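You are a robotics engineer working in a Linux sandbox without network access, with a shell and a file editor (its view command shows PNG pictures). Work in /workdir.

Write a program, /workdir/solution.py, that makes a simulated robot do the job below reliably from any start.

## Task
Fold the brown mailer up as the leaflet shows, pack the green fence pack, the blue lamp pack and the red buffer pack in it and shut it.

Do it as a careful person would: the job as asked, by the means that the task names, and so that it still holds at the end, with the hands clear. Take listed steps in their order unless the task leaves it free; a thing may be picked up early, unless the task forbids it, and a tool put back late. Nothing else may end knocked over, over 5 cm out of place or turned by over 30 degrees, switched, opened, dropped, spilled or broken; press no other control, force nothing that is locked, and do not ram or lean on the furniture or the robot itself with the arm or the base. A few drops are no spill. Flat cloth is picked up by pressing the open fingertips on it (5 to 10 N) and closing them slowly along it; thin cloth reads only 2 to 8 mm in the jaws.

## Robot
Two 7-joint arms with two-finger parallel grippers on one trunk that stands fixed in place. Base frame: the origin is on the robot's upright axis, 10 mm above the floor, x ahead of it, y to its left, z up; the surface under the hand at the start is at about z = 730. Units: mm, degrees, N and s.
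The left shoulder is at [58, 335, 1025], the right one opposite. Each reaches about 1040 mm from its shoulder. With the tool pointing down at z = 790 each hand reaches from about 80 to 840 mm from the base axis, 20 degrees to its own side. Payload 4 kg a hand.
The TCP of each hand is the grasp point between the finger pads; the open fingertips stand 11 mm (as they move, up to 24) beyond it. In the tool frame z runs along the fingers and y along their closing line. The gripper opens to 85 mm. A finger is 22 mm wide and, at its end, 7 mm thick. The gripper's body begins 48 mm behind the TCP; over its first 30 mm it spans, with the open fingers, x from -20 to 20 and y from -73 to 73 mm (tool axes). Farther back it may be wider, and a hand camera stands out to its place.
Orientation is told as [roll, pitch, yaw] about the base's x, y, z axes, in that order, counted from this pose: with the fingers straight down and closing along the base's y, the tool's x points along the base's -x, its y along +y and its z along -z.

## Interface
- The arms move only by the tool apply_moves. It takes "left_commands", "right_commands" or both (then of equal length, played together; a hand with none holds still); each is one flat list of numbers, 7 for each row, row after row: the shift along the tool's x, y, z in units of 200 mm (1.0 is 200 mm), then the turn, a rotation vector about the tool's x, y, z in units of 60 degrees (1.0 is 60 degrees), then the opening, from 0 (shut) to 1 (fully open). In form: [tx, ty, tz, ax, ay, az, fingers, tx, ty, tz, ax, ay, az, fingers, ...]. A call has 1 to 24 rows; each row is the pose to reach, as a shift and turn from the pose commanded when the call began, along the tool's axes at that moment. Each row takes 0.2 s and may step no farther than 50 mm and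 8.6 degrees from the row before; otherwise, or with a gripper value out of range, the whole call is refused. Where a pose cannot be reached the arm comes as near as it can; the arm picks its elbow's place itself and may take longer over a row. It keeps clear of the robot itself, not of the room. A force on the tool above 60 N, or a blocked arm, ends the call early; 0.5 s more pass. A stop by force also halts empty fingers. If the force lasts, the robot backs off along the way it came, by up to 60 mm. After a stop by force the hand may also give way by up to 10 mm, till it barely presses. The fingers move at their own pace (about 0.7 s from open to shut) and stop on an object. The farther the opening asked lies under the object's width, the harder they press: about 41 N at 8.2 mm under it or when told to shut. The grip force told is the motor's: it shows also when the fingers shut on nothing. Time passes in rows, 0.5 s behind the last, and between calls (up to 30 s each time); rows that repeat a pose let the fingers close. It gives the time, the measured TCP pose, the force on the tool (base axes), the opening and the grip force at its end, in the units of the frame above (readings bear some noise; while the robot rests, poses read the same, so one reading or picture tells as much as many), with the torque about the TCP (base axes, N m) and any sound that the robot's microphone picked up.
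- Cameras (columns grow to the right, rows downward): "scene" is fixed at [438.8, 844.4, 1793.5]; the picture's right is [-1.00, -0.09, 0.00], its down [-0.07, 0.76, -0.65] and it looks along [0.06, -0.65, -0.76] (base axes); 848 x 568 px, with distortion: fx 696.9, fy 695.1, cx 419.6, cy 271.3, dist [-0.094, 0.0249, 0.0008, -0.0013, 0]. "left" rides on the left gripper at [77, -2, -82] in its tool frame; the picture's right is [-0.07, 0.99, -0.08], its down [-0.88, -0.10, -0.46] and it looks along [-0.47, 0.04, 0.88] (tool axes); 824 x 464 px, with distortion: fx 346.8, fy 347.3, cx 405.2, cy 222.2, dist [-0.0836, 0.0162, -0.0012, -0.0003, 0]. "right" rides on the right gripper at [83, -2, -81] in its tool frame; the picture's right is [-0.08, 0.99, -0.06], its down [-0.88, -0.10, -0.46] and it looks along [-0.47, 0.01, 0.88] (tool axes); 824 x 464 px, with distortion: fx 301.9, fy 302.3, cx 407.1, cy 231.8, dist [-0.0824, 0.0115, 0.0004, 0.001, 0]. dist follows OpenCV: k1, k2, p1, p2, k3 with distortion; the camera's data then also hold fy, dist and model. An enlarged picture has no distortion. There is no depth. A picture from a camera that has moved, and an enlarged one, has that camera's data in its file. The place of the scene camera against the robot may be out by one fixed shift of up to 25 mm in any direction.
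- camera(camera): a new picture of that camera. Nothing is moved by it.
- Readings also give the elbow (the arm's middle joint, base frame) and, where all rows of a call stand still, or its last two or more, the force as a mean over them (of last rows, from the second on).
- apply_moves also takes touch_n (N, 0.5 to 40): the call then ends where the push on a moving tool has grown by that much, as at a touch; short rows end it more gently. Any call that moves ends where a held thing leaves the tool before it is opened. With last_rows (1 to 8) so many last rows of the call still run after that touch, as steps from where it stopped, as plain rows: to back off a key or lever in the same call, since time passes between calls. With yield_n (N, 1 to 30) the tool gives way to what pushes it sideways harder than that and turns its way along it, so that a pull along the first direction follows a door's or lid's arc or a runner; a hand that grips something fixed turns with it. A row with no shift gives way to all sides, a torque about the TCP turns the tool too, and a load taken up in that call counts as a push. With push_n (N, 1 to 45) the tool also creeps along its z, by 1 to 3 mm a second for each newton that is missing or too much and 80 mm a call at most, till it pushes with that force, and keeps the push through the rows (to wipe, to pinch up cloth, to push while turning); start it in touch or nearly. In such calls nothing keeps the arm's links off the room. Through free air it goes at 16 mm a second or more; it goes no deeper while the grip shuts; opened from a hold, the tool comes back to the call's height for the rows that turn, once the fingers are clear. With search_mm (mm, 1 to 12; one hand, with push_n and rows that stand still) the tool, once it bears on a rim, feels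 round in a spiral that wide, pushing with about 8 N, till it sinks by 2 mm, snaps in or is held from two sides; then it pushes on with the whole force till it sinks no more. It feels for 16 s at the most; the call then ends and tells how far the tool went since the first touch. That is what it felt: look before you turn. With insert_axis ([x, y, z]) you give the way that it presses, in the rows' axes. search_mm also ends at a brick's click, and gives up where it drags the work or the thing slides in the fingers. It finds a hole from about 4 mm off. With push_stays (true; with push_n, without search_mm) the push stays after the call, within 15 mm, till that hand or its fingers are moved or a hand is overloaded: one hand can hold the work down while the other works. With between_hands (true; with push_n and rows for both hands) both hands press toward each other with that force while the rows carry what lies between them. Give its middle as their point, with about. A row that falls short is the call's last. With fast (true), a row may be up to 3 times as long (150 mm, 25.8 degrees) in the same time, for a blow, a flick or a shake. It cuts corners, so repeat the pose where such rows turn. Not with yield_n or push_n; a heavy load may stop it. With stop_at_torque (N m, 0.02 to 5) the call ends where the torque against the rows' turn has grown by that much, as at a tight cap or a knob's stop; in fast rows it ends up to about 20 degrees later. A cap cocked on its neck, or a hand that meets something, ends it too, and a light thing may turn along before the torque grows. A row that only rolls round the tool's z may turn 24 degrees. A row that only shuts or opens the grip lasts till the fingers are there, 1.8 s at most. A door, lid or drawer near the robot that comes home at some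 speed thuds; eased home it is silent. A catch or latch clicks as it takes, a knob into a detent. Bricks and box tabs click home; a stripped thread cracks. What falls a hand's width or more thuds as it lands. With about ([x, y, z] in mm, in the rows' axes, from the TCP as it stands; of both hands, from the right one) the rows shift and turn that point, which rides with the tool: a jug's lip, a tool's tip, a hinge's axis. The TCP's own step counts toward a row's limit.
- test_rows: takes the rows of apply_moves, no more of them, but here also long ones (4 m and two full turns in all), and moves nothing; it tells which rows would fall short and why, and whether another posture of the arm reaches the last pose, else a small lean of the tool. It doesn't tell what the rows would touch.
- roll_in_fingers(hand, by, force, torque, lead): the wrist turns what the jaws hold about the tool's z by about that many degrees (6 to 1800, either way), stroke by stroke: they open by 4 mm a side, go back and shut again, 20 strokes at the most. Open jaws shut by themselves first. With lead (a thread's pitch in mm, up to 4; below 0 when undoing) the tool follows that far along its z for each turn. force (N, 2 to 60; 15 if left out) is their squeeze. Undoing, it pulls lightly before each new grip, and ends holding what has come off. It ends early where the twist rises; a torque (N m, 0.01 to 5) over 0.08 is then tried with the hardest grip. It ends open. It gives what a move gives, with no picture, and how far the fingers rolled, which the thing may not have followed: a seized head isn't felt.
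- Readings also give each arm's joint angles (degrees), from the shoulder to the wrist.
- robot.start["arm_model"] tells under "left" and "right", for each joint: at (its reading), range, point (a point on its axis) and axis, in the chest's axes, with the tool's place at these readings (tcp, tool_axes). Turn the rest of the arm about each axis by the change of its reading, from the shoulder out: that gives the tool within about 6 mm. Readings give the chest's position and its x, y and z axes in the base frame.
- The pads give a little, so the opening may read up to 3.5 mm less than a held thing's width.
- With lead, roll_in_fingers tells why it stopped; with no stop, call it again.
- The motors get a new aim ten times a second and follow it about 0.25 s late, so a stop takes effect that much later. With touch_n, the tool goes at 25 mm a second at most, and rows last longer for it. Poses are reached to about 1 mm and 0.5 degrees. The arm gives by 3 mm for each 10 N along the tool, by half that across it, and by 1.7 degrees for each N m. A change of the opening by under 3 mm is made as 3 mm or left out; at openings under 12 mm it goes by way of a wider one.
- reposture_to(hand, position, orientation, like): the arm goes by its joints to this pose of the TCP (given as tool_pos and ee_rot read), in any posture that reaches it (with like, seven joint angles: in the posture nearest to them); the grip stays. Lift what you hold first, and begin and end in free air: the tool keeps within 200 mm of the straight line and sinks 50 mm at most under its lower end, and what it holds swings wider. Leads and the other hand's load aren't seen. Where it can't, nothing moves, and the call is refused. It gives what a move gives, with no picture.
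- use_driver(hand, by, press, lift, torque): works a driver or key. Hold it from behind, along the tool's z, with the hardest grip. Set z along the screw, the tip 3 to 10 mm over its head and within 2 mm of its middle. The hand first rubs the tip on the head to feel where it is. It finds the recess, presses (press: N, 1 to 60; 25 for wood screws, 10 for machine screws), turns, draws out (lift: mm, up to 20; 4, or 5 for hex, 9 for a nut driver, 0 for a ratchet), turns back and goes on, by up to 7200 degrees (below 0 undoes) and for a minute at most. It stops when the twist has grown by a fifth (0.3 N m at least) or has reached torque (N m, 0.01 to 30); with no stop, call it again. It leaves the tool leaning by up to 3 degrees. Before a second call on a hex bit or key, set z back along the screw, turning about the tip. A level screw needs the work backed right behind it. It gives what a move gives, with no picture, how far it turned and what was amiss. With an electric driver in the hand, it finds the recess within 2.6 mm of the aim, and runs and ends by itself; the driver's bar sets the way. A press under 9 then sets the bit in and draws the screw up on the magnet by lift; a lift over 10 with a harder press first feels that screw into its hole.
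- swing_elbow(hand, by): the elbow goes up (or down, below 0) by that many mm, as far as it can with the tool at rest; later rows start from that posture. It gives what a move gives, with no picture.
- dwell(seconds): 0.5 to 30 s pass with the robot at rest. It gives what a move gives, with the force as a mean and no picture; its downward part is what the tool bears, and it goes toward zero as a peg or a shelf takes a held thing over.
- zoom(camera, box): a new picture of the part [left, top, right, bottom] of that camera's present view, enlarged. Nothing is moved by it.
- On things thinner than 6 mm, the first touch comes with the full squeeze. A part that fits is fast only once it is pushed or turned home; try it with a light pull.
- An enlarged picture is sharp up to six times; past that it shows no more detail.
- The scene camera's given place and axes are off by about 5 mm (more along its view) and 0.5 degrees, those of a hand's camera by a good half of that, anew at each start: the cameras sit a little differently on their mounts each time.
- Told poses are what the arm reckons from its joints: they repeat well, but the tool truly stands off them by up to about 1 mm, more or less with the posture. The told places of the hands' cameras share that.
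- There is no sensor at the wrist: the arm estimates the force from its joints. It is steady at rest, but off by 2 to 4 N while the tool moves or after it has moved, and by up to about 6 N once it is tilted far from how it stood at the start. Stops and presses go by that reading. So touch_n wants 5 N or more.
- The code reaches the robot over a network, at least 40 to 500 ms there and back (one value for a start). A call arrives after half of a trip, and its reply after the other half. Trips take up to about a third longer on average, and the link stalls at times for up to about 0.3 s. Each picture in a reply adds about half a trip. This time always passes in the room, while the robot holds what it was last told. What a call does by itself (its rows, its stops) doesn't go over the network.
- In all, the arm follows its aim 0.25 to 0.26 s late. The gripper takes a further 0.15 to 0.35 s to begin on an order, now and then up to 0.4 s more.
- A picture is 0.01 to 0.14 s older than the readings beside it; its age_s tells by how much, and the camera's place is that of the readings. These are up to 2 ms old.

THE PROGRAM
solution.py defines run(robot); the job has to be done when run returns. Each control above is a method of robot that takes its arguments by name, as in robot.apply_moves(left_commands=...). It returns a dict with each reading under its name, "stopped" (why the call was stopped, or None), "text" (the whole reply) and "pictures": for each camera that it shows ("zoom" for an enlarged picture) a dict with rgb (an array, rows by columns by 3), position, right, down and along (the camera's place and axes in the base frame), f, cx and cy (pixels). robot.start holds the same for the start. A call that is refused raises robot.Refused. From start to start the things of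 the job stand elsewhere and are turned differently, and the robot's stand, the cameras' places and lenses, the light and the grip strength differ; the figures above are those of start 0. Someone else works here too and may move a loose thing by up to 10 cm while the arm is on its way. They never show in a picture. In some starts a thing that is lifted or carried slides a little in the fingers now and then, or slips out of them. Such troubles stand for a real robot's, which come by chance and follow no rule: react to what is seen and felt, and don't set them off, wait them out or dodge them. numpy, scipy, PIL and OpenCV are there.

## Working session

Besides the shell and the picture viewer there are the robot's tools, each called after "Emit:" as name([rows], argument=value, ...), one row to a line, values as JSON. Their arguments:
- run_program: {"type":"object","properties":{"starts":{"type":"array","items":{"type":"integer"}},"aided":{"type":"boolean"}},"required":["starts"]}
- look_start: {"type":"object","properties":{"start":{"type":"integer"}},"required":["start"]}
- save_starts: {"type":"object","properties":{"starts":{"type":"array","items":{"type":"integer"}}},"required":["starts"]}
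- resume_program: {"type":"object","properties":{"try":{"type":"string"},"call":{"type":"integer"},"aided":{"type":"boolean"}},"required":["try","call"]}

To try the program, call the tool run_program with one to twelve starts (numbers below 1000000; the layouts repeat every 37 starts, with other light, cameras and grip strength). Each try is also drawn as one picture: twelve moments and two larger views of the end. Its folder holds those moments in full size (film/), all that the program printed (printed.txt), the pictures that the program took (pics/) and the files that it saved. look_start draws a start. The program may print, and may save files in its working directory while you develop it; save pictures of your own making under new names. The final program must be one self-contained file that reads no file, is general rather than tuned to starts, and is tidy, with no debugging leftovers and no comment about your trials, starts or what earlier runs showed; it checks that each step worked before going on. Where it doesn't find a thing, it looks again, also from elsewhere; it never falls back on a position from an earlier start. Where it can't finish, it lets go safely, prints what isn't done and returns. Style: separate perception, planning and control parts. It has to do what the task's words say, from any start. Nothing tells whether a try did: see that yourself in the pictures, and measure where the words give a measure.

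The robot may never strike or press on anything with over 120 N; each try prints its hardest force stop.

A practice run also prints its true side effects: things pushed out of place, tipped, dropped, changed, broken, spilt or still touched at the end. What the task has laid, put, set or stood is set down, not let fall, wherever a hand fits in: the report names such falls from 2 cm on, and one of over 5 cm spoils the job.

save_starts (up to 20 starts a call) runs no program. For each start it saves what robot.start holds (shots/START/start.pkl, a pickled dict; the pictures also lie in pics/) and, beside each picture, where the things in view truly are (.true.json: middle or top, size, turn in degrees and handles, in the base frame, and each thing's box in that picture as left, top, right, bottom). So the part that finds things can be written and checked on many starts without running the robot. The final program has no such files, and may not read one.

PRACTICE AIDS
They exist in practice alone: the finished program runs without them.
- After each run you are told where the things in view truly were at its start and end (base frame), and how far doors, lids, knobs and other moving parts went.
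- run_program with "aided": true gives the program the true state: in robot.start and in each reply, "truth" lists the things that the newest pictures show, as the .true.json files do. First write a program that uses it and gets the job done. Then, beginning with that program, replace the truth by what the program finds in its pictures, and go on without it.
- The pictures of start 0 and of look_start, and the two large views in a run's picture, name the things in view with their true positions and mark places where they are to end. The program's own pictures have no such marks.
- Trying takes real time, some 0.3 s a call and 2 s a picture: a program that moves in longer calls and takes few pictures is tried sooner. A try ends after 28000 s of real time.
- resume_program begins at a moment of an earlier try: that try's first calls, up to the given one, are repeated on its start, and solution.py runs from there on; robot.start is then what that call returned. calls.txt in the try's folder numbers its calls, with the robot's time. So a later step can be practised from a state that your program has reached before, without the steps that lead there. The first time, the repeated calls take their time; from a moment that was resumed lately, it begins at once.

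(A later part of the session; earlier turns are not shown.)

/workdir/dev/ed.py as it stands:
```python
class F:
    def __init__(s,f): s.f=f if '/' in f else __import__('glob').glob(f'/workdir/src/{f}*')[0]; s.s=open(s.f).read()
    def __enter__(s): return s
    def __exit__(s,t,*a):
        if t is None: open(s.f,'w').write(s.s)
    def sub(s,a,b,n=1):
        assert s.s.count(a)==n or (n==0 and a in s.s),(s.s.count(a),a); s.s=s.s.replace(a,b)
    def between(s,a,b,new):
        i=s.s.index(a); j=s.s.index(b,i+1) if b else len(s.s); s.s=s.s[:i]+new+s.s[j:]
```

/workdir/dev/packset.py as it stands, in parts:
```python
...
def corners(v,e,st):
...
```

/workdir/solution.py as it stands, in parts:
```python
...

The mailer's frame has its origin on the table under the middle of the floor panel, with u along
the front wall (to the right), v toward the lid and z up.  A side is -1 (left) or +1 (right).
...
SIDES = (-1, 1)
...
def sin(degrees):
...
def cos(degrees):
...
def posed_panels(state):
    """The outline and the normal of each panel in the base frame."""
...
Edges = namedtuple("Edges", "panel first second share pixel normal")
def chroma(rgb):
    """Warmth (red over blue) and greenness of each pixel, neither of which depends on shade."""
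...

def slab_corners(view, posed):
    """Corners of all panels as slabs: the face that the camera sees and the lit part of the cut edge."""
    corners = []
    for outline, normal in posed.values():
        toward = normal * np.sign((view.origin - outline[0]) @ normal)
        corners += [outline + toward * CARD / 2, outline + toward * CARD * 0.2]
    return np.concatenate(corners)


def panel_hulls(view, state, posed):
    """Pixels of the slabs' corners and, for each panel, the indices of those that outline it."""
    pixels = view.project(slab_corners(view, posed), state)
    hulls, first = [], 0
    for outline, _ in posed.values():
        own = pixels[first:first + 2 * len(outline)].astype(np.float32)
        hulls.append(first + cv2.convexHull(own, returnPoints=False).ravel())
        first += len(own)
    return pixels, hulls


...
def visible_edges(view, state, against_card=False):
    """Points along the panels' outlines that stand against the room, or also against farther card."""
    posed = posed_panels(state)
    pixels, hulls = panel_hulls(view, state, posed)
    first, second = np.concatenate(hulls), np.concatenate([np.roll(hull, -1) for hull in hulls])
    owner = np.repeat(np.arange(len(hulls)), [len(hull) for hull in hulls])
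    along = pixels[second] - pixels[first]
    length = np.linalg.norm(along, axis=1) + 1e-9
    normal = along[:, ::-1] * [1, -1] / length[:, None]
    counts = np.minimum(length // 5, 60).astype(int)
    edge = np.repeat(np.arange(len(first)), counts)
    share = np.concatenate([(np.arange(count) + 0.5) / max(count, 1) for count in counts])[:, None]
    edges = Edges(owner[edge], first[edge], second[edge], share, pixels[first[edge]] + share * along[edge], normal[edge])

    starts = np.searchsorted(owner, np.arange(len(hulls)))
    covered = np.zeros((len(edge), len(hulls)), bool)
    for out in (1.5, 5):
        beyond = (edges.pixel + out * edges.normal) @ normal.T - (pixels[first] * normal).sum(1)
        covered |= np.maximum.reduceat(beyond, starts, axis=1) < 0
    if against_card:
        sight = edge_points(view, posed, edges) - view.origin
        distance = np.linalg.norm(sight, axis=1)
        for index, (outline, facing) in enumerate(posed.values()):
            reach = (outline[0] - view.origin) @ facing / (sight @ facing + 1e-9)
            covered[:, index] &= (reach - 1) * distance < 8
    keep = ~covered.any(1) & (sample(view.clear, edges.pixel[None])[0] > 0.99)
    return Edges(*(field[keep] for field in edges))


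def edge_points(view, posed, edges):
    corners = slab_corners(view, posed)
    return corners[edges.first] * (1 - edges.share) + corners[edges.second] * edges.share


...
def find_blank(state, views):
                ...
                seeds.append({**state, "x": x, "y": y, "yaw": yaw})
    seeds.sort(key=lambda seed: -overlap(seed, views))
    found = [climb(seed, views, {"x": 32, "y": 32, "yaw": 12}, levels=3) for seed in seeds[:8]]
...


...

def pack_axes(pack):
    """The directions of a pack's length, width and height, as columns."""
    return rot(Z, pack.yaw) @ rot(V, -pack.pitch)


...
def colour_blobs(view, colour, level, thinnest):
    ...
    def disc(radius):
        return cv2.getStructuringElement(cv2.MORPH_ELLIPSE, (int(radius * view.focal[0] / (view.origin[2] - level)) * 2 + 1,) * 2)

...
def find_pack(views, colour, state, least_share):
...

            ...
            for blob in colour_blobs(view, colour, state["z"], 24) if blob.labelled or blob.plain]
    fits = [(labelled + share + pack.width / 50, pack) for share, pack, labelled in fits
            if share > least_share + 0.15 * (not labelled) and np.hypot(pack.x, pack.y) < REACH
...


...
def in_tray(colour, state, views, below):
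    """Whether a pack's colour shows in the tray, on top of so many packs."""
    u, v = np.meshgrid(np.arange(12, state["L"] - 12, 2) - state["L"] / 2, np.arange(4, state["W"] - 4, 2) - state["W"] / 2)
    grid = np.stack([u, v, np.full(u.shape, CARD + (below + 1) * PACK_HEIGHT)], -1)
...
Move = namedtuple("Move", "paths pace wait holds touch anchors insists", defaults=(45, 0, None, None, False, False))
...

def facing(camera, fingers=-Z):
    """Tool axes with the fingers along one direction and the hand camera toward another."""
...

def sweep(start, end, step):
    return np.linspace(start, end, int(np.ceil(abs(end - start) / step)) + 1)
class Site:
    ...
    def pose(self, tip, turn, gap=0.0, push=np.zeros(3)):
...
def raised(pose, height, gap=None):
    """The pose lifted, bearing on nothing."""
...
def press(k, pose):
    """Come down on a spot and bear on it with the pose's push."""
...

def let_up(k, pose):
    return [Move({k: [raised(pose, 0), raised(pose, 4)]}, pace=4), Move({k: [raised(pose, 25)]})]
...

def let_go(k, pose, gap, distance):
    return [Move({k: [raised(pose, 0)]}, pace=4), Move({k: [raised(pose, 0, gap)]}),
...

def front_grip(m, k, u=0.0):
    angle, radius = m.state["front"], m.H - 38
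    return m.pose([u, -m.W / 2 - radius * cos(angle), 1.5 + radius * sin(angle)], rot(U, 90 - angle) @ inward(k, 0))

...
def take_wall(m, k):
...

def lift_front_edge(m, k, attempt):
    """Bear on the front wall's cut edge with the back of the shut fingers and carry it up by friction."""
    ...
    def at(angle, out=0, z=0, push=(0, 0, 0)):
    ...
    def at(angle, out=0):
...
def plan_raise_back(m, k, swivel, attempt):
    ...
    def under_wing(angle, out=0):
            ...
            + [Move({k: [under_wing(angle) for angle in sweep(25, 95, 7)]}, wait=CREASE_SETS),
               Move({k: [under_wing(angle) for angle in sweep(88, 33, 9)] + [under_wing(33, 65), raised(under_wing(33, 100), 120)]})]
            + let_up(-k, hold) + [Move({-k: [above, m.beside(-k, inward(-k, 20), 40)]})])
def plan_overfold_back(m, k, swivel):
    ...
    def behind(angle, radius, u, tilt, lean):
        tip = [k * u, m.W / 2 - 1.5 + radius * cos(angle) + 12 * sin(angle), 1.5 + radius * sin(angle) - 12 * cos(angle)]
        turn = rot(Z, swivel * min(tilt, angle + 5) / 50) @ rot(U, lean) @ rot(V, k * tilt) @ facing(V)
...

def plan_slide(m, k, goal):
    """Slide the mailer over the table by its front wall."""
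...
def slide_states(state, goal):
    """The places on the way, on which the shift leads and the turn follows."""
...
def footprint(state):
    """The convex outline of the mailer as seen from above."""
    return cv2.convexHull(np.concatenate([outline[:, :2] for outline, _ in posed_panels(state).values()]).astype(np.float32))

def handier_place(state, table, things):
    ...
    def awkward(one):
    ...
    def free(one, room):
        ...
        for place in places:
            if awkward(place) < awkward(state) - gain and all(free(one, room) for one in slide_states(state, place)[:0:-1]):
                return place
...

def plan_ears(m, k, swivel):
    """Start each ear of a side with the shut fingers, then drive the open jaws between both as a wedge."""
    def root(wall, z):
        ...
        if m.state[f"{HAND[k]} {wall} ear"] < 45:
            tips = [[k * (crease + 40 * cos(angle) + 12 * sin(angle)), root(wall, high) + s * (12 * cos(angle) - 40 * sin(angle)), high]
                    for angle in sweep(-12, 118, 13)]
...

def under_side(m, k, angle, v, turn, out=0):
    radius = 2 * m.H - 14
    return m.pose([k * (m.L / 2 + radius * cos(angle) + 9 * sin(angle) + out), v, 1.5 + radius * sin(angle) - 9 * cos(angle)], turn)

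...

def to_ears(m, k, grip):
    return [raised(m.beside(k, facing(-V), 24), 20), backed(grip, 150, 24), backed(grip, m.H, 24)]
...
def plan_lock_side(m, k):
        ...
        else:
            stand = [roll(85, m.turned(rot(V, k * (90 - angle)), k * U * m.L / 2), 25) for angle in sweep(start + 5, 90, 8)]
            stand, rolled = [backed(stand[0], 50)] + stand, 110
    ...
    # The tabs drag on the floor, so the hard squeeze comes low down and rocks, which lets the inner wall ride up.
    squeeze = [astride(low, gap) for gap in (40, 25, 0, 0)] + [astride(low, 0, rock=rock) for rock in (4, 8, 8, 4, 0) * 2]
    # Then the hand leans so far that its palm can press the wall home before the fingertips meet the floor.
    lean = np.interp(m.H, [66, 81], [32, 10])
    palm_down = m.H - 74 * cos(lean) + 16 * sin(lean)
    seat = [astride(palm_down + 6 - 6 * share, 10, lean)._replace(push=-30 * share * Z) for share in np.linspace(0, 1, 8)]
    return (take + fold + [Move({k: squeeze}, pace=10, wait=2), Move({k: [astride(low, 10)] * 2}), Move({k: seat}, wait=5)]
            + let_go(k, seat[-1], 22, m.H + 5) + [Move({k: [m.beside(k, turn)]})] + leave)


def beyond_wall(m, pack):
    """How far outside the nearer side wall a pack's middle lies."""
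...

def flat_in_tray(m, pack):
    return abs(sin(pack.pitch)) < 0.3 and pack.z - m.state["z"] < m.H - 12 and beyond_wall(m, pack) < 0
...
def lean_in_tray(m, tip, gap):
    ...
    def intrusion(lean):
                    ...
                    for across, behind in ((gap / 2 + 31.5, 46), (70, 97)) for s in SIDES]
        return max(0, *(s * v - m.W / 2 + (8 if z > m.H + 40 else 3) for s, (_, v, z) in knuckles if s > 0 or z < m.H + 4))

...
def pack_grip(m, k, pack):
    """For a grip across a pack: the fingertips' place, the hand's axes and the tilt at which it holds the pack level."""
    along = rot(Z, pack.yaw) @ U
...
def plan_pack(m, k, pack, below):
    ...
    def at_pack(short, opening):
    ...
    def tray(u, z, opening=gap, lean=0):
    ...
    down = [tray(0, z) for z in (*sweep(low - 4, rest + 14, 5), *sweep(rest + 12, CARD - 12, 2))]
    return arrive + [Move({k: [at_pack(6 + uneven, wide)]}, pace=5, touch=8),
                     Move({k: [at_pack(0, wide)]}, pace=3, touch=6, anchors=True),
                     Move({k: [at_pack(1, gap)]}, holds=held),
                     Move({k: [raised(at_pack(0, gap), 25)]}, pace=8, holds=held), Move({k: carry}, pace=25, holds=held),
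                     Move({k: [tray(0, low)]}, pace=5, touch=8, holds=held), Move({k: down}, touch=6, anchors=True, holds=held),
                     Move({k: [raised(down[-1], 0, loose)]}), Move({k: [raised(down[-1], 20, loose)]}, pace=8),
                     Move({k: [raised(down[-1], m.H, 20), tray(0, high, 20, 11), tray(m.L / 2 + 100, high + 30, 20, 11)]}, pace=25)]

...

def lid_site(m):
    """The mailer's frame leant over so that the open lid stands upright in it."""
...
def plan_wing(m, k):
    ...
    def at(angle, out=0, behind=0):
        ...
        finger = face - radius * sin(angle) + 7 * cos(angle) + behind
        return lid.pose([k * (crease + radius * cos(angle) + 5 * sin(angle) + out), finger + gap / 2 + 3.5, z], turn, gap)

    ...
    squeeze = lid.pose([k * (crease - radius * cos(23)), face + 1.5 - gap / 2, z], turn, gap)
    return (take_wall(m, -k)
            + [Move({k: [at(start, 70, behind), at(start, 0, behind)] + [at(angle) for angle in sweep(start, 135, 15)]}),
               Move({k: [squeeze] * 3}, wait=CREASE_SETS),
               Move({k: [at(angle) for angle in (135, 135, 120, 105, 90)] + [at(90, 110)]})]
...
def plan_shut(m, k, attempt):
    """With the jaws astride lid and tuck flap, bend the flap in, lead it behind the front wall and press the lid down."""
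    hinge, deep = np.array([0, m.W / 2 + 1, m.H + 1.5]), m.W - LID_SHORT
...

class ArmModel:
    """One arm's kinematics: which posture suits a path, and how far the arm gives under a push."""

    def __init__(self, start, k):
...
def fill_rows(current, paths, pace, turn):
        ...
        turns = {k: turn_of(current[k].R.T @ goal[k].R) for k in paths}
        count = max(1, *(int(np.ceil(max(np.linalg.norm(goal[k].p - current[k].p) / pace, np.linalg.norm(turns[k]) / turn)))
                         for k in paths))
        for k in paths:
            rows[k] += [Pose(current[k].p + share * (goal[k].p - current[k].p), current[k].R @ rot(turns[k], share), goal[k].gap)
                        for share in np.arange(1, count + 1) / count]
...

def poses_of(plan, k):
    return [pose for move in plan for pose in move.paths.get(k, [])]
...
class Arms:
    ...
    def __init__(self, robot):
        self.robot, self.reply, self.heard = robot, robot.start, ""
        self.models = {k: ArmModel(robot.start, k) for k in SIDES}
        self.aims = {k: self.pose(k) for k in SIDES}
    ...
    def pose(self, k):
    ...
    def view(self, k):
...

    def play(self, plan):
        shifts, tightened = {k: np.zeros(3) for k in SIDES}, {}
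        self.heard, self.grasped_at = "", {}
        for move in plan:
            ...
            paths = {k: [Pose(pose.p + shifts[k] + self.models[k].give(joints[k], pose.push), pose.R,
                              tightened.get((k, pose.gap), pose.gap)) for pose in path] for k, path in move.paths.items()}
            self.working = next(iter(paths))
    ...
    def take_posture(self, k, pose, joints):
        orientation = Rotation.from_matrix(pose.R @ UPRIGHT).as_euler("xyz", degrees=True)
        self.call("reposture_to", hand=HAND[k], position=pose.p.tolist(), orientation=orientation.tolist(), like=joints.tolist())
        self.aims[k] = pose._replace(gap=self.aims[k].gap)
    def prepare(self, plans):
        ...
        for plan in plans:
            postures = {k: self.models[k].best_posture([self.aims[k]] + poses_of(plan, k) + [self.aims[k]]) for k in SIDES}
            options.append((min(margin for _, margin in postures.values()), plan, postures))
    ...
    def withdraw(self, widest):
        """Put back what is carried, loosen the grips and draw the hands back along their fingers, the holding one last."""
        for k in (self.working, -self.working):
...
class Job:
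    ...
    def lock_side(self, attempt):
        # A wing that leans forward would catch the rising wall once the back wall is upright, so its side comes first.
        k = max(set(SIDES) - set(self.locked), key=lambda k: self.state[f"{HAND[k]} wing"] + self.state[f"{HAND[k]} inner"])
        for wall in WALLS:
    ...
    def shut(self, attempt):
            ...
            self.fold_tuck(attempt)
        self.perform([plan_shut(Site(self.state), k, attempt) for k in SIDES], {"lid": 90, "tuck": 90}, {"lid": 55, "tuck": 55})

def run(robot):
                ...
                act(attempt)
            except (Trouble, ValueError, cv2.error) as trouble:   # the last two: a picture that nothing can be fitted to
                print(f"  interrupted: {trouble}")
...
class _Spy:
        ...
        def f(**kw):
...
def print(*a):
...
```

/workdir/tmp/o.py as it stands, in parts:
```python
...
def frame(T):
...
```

```bash
cd /workdir && cat src/*.py > tmp/before.py && cat > tmp/e.py <<'E'
exec(open('/workdir/dev/ed.py').read())
def brk(f,a,b,n): f.sub(a+' '+b,a+'\n'+' '*n+b)
with F('10') as f:
    brk(f,'edges = Edges(owner[edge], first[edge], second[edge], share,','pixels[first',18)
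with F('11') as f:
    f.sub('''        return cv2.getStructuringElement(cv2.MORPH_ELLIPSE, (int(radius * view.focal[0] / (view.origin[2] - level)) * 2 + 1,) * 2)''',
'''        across = int(radius * view.focal[0] / (view.origin[2] - level)) * 2 + 1
        return cv2.getStructuringElement(cv2.MORPH_ELLIPSE, (across, across))''')
    brk(f,'- state["L"] / 2,','np.arange(4,',23)
with F('20') as f:
    brk(f,'for angle in sweep(88, 33, 9)]','+ [under_wing(33, 65)',21)
    brk(f,'radius * cos(angle) + 12 * sin(angle),','1.5 + radius * sin(angle) - 12',15)
    f.sub('''    return cv2.convexHull(np.concatenate([outline[:, :2] for outline, _ in posed_panels(state).values()]).astype(np.float32))''',
'''    corners = np.concatenate([outline[:, :2] for outline, _ in posed_panels(state).values()])
    return cv2.convexHull(corners.astype(np.float32))''')
    f.sub('''if awkward(place) < awkward(state) - gain and all(free(one, room) for one in slide_states(state, place)[:0:-1]):''',
'''if (awkward(place) < awkward(state) - gain
                    and all(free(one, room) for one in slide_states(state, place)[:0:-1])):''')
    brk(f,'(crease + 40 * cos(angle) + 12 * sin(angle)),','root(wall, high)',21)
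    brk(f,'+ 9 * sin(angle) + out), v,','1.5 + radius',19)
    brk(f,'k * U * m.L / 2), 25)','for angle in sweep(start + 5',21)
    f.sub('''for gap in (40, 25, 0, 0)] + [astride''','''for gap in (40, 25, 0, 0)]\n    squeeze += [astride''')
    brk(f,'_replace(push=-30 * share * Z)','for share',12)
    f.sub('''    return (take + fold + [Move({k: squeeze}''','''    return (take + fold\n            + [Move({k: squeeze}''')
    brk(f,'(8 if z > m.H + 40 else 3)','for s, (_, v, z)',24)
    f.sub("For a grip across a pack: the fingertips' place, the hand's axes and the tilt at which it holds the pack level.","A grip across a pack: the fingertips' place, the hand's axes and the tilt at which it holds the pack level.")
    brk(f,'25)]}, pace=8, holds=held),','Move({k: carry}',21)
    brk(f,'pace=5, touch=8, holds=held),','Move({k: down}',21)
    f.sub('''Move({k: [raised(down[-1], m.H, 20), tray(0, high, 20, 11), tray(m.L / 2 + 100, high + 30, 20, 11)]}, pace=25)]''','Move({k: away}, pace=25)]')
    f.sub('''    return arrive + [Move({k: [at_pack(6''','''    away = [raised(down[-1], m.H, 20), tray(0, high, 20, 11), tray(m.L / 2 + 100, high + 30, 20, 11)]\n    return arrive + [Move({k: [at_pack(6''')
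    f.sub('''        return lid.pose([k * (crease + radius * cos(angle) + 5 * sin(angle) + out), finger + gap / 2 + 3.5, z], turn, gap)''',
'''        tip = [k * (crease + radius * cos(angle) + 5 * sin(angle) + out), finger + gap / 2 + 3.5, z]
        return lid.pose(tip, turn, gap)''')
    f.sub('''    return (take_wall(m, -k)
            + [Move({k: [at(start, 70, behind), at(start, 0, behind)] + [at(angle) for angle in sweep(start, 135, 15)]}),
               Move({k: [squeeze] * 3}''','''    roll = [at(start, 70, behind), at(start, 0, behind)] + [at(angle) for angle in sweep(start, 135, 15)]
    return (take_wall(m, -k)
            + [Move({k: roll}), Move({k: [squeeze] * 3}''')
    f.sub("With the jaws astride lid and tuck flap, bend the flap in, lead it behind the front wall and press the lid down.","Straddle lid and tuck flap, bend the flap in, lead it behind the front wall and press the lid down.")
    f.sub('''        count = max(1, *(int(np.ceil(max(np.linalg.norm(goal[k].p - current[k].p) / pace, np.linalg.norm(turns[k]) / turn)))
                         for k in paths))''','''        shifts = {k: goal[k].p - current[k].p for k in paths}
        count = max(1, *(int(np.ceil(max(np.linalg.norm(shifts[k]) / pace, np.linalg.norm(turns[k]) / turn)))
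                         for k in paths))''')
    f.sub('share * (goal[k].p - current[k].p), current','share * shifts[k], current')
    # docstrings and sub-headings
    for name,doc in {
      'sweep(start, end, step)':'Evenly spaced values from start to end, at most a step apart.',
      'let_up(k, pose)':'Take the load off a pressing hand before it lifts, so that the card stays where it is.',
      'let_go(k, pose, gap, distance)':'Ease off, open the jaws and draw back along the fingers.',
      'front_grip(m, k, u=0.0)':'The jaws astride the standing front wall.',
      'under_side(m, k, angle, v, turn, out=0)':'The shut fingertips under the far end of a side wall that stands at this angle.',
      'to_ears(m, k, grip)':'The way past the lid to just above a grip on the ears.',
      'flat_in_tray(m, pack)':'Whether a pack lies about level, down between the walls.',
      'poses_of(plan, k)':'All poses that a plan has for one hand.'}.items():
        f.sub(f'def {name}:\n',f'def {name}:\n    """{doc}"""\n')
    for name,title in {'facing(camera':'Frames and poses','press(k':'Touches and holds','lift_front_edge(':'Front and back wall','plan_slide(':'Moving the mailer to a handier place','plan_ears(':'Ears and side walls','beyond_wall(':'Packs','lid_site(':'Lid'}.items():
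        f.sub(f'\ndef {name}',f'\n# ---- {title} '+'-'*(80-len(title))+f'\n\ndef {name}')
    f.sub('\nclass ArmModel','\n# ---- Postures and rows '+'-'*63+'\n\nclass ArmModel')
with F('10') as f:
    for name,title in {'chroma(':'Pictures','slab_corners(':'The mailer'}.items():
        f.sub(f'\ndef {name}',f'\n# ---- {title} '+'-'*(80-len(title))+f'\n\ndef {name}')
    f.sub('def edge_points(view, posed, edges):\n','def edge_points(view, posed, edges):\n    """Where these outline points are in the base frame."""\n')
with F('11') as f:
    title='Packs and other things'
    f.sub('\ndef pack_axes',f'\n# ---- {title} '+'-'*(80-len(title))+'\n\ndef pack_axes')
with F('30') as f:
    brk(f,'pose.gap)) for pose in path]','for k, path in move',21)
    brk(f,'position=pose.p.tolist(),','orientation=orientation',18)
    brk(f,'poses_of(plan, k) + [self.aims[k]])','for k in SIDES}',24)
    f.sub("Put back what is carried, loosen the grips and draw the hands back along their fingers, the holding one last.","Put back what is carried, loosen the grips and draw the hands back, the holding one last.")
    f.sub('    def play(self, plan):\n','    def play(self, plan):\n        """Carry out a plan\'s moves; raises Trouble where a grip is lost or something is in the way."""\n')
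with F('40') as f:
    brk(f,'set(self.locked),','key=lambda',16)
    brk(f,'attempt) for k in SIDES],','{"lid": 90',21)
    f.sub("   # the last two: a picture that nothing can be fitted to","   # the last two: nothing fits a picture")
E
python3 tmp/e.py; cat src/*.py | awk 'length>120'; dev/mk final; wc solution.py; python3 - <<'E'
import ast,difflib
def norm(p):
    t=ast.parse(open(p).read())
    for n in ast.walk(t):
        if isinstance(n,(ast.FunctionDef,ast.ClassDef)) and ast.get_docstring(n) and len(n.body)>1: n.body=n.body[1:]
    return ast.unparse(t).splitlines()
for l in difflib.unified_diff(norm('/workdir/tmp/before.py'),norm('/workdir/solution.py'),n=0,lineterm=''):
    if l[0]=='+': print(l[:200])
E
grep -n "^# ---\|^# ===" -A0 solution.py | grep -v '===\|^--'; grep -n -i "truth\|pickle\|open(\|start [0-9]\|debug\|trial" solution.py | grep -v "trial = \|trial)" 
```

```text
 1685 11427 86110 solution.py
+++ 
+        across = int(radius * view.focal[0] / (view.origin[2] - level)) * 2 + 1
+        return cv2.getStructuringElement(cv2.MORPH_ELLIPSE, (across, across))
+    corners = np.concatenate([outline[:, :2] for outline, _ in posed_panels(state).values()])
+    return cv2.convexHull(corners.astype(np.float32))
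+    squeeze = [astride(low, gap) for gap in (40, 25, 0, 0)]
+    squeeze += [astride(low, 0, rock=rock) for rock in (4, 8, 8, 4, 0) * 2]
+    away = [raised(down[-1], m.H, 20), tray(0, high, 20, 11), tray(m.L / 2 + 100, high + 30, 20, 11)]
+    return arrive + [Move({k: [at_pack(6 + uneven, wide)]}, pace=5, touch=8), Move({k: [at_pack(0, wide)]}, pace=3, touch=6, anchors=True), Move({k: [at_pack(1, gap)]}, holds=held), Move({k: [raised(
+        tip = [k * (crease + radius * cos(angle) + 5 * sin(angle) + out), finger + gap / 2 + 3.5, z]
+        return lid.pose(tip, turn, gap)
+    roll = [at(start, 70, behind), at(start, 0, behind)] + [at(angle) for angle in sweep(start, 135, 15)]
+    return take_wall(m, -k) + [Move({k: roll}), Move({k: [squeeze] * 3}, wait=CREASE_SETS), Move({k: [at(angle) for angle in (135, 135, 120, 105, 90)] + [at(90, 110)]})] + leave_wall(m, -k)
+        shifts = {k: goal[k].p - current[k].p for k in paths}
+        count = max(1, *(int(np.ceil(max(np.linalg.norm(shifts[k]) / pace, np.linalg.norm(turns[k]) / turn))) for k in paths))
+            rows[k] += [Pose(current[k].p + share * shifts[k], current[k].R @ rot(turns[k], share), goal[k].gap) for share in np.arange(1, count + 1) / count]
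152:# ---- Pictures ------------------------------------------------------------------------
239:# ---- The mailer ----------------------------------------------------------------------
442:# ---- Packs and other things ----------------------------------------------------------
585:# ---- Frames and poses ----------------------------------------------------------------
676:# ---- Touches and holds ---------------------------------------------------------------
750:# ---- Front and back wall -------------------------------------------------------------
835:# ---- Moving the mailer to a handier place --------------------------------------------
893:# ---- Ears and side walls -------------------------------------------------------------
1027:# ---- Packs ---------------------------------------------------------------------------
1140:# ---- Lid -----------------------------------------------------------------------------
1226:# ---- Postures and rows ---------------------------------------------------------------
283:                    score = overlap(trial, views)
285:                        state, best = trial, score
```

```bash
cd /workdir && cp -r src tmp/src_086 && cp solution.py tmp/final_086.py
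```

```text
(no output)
```

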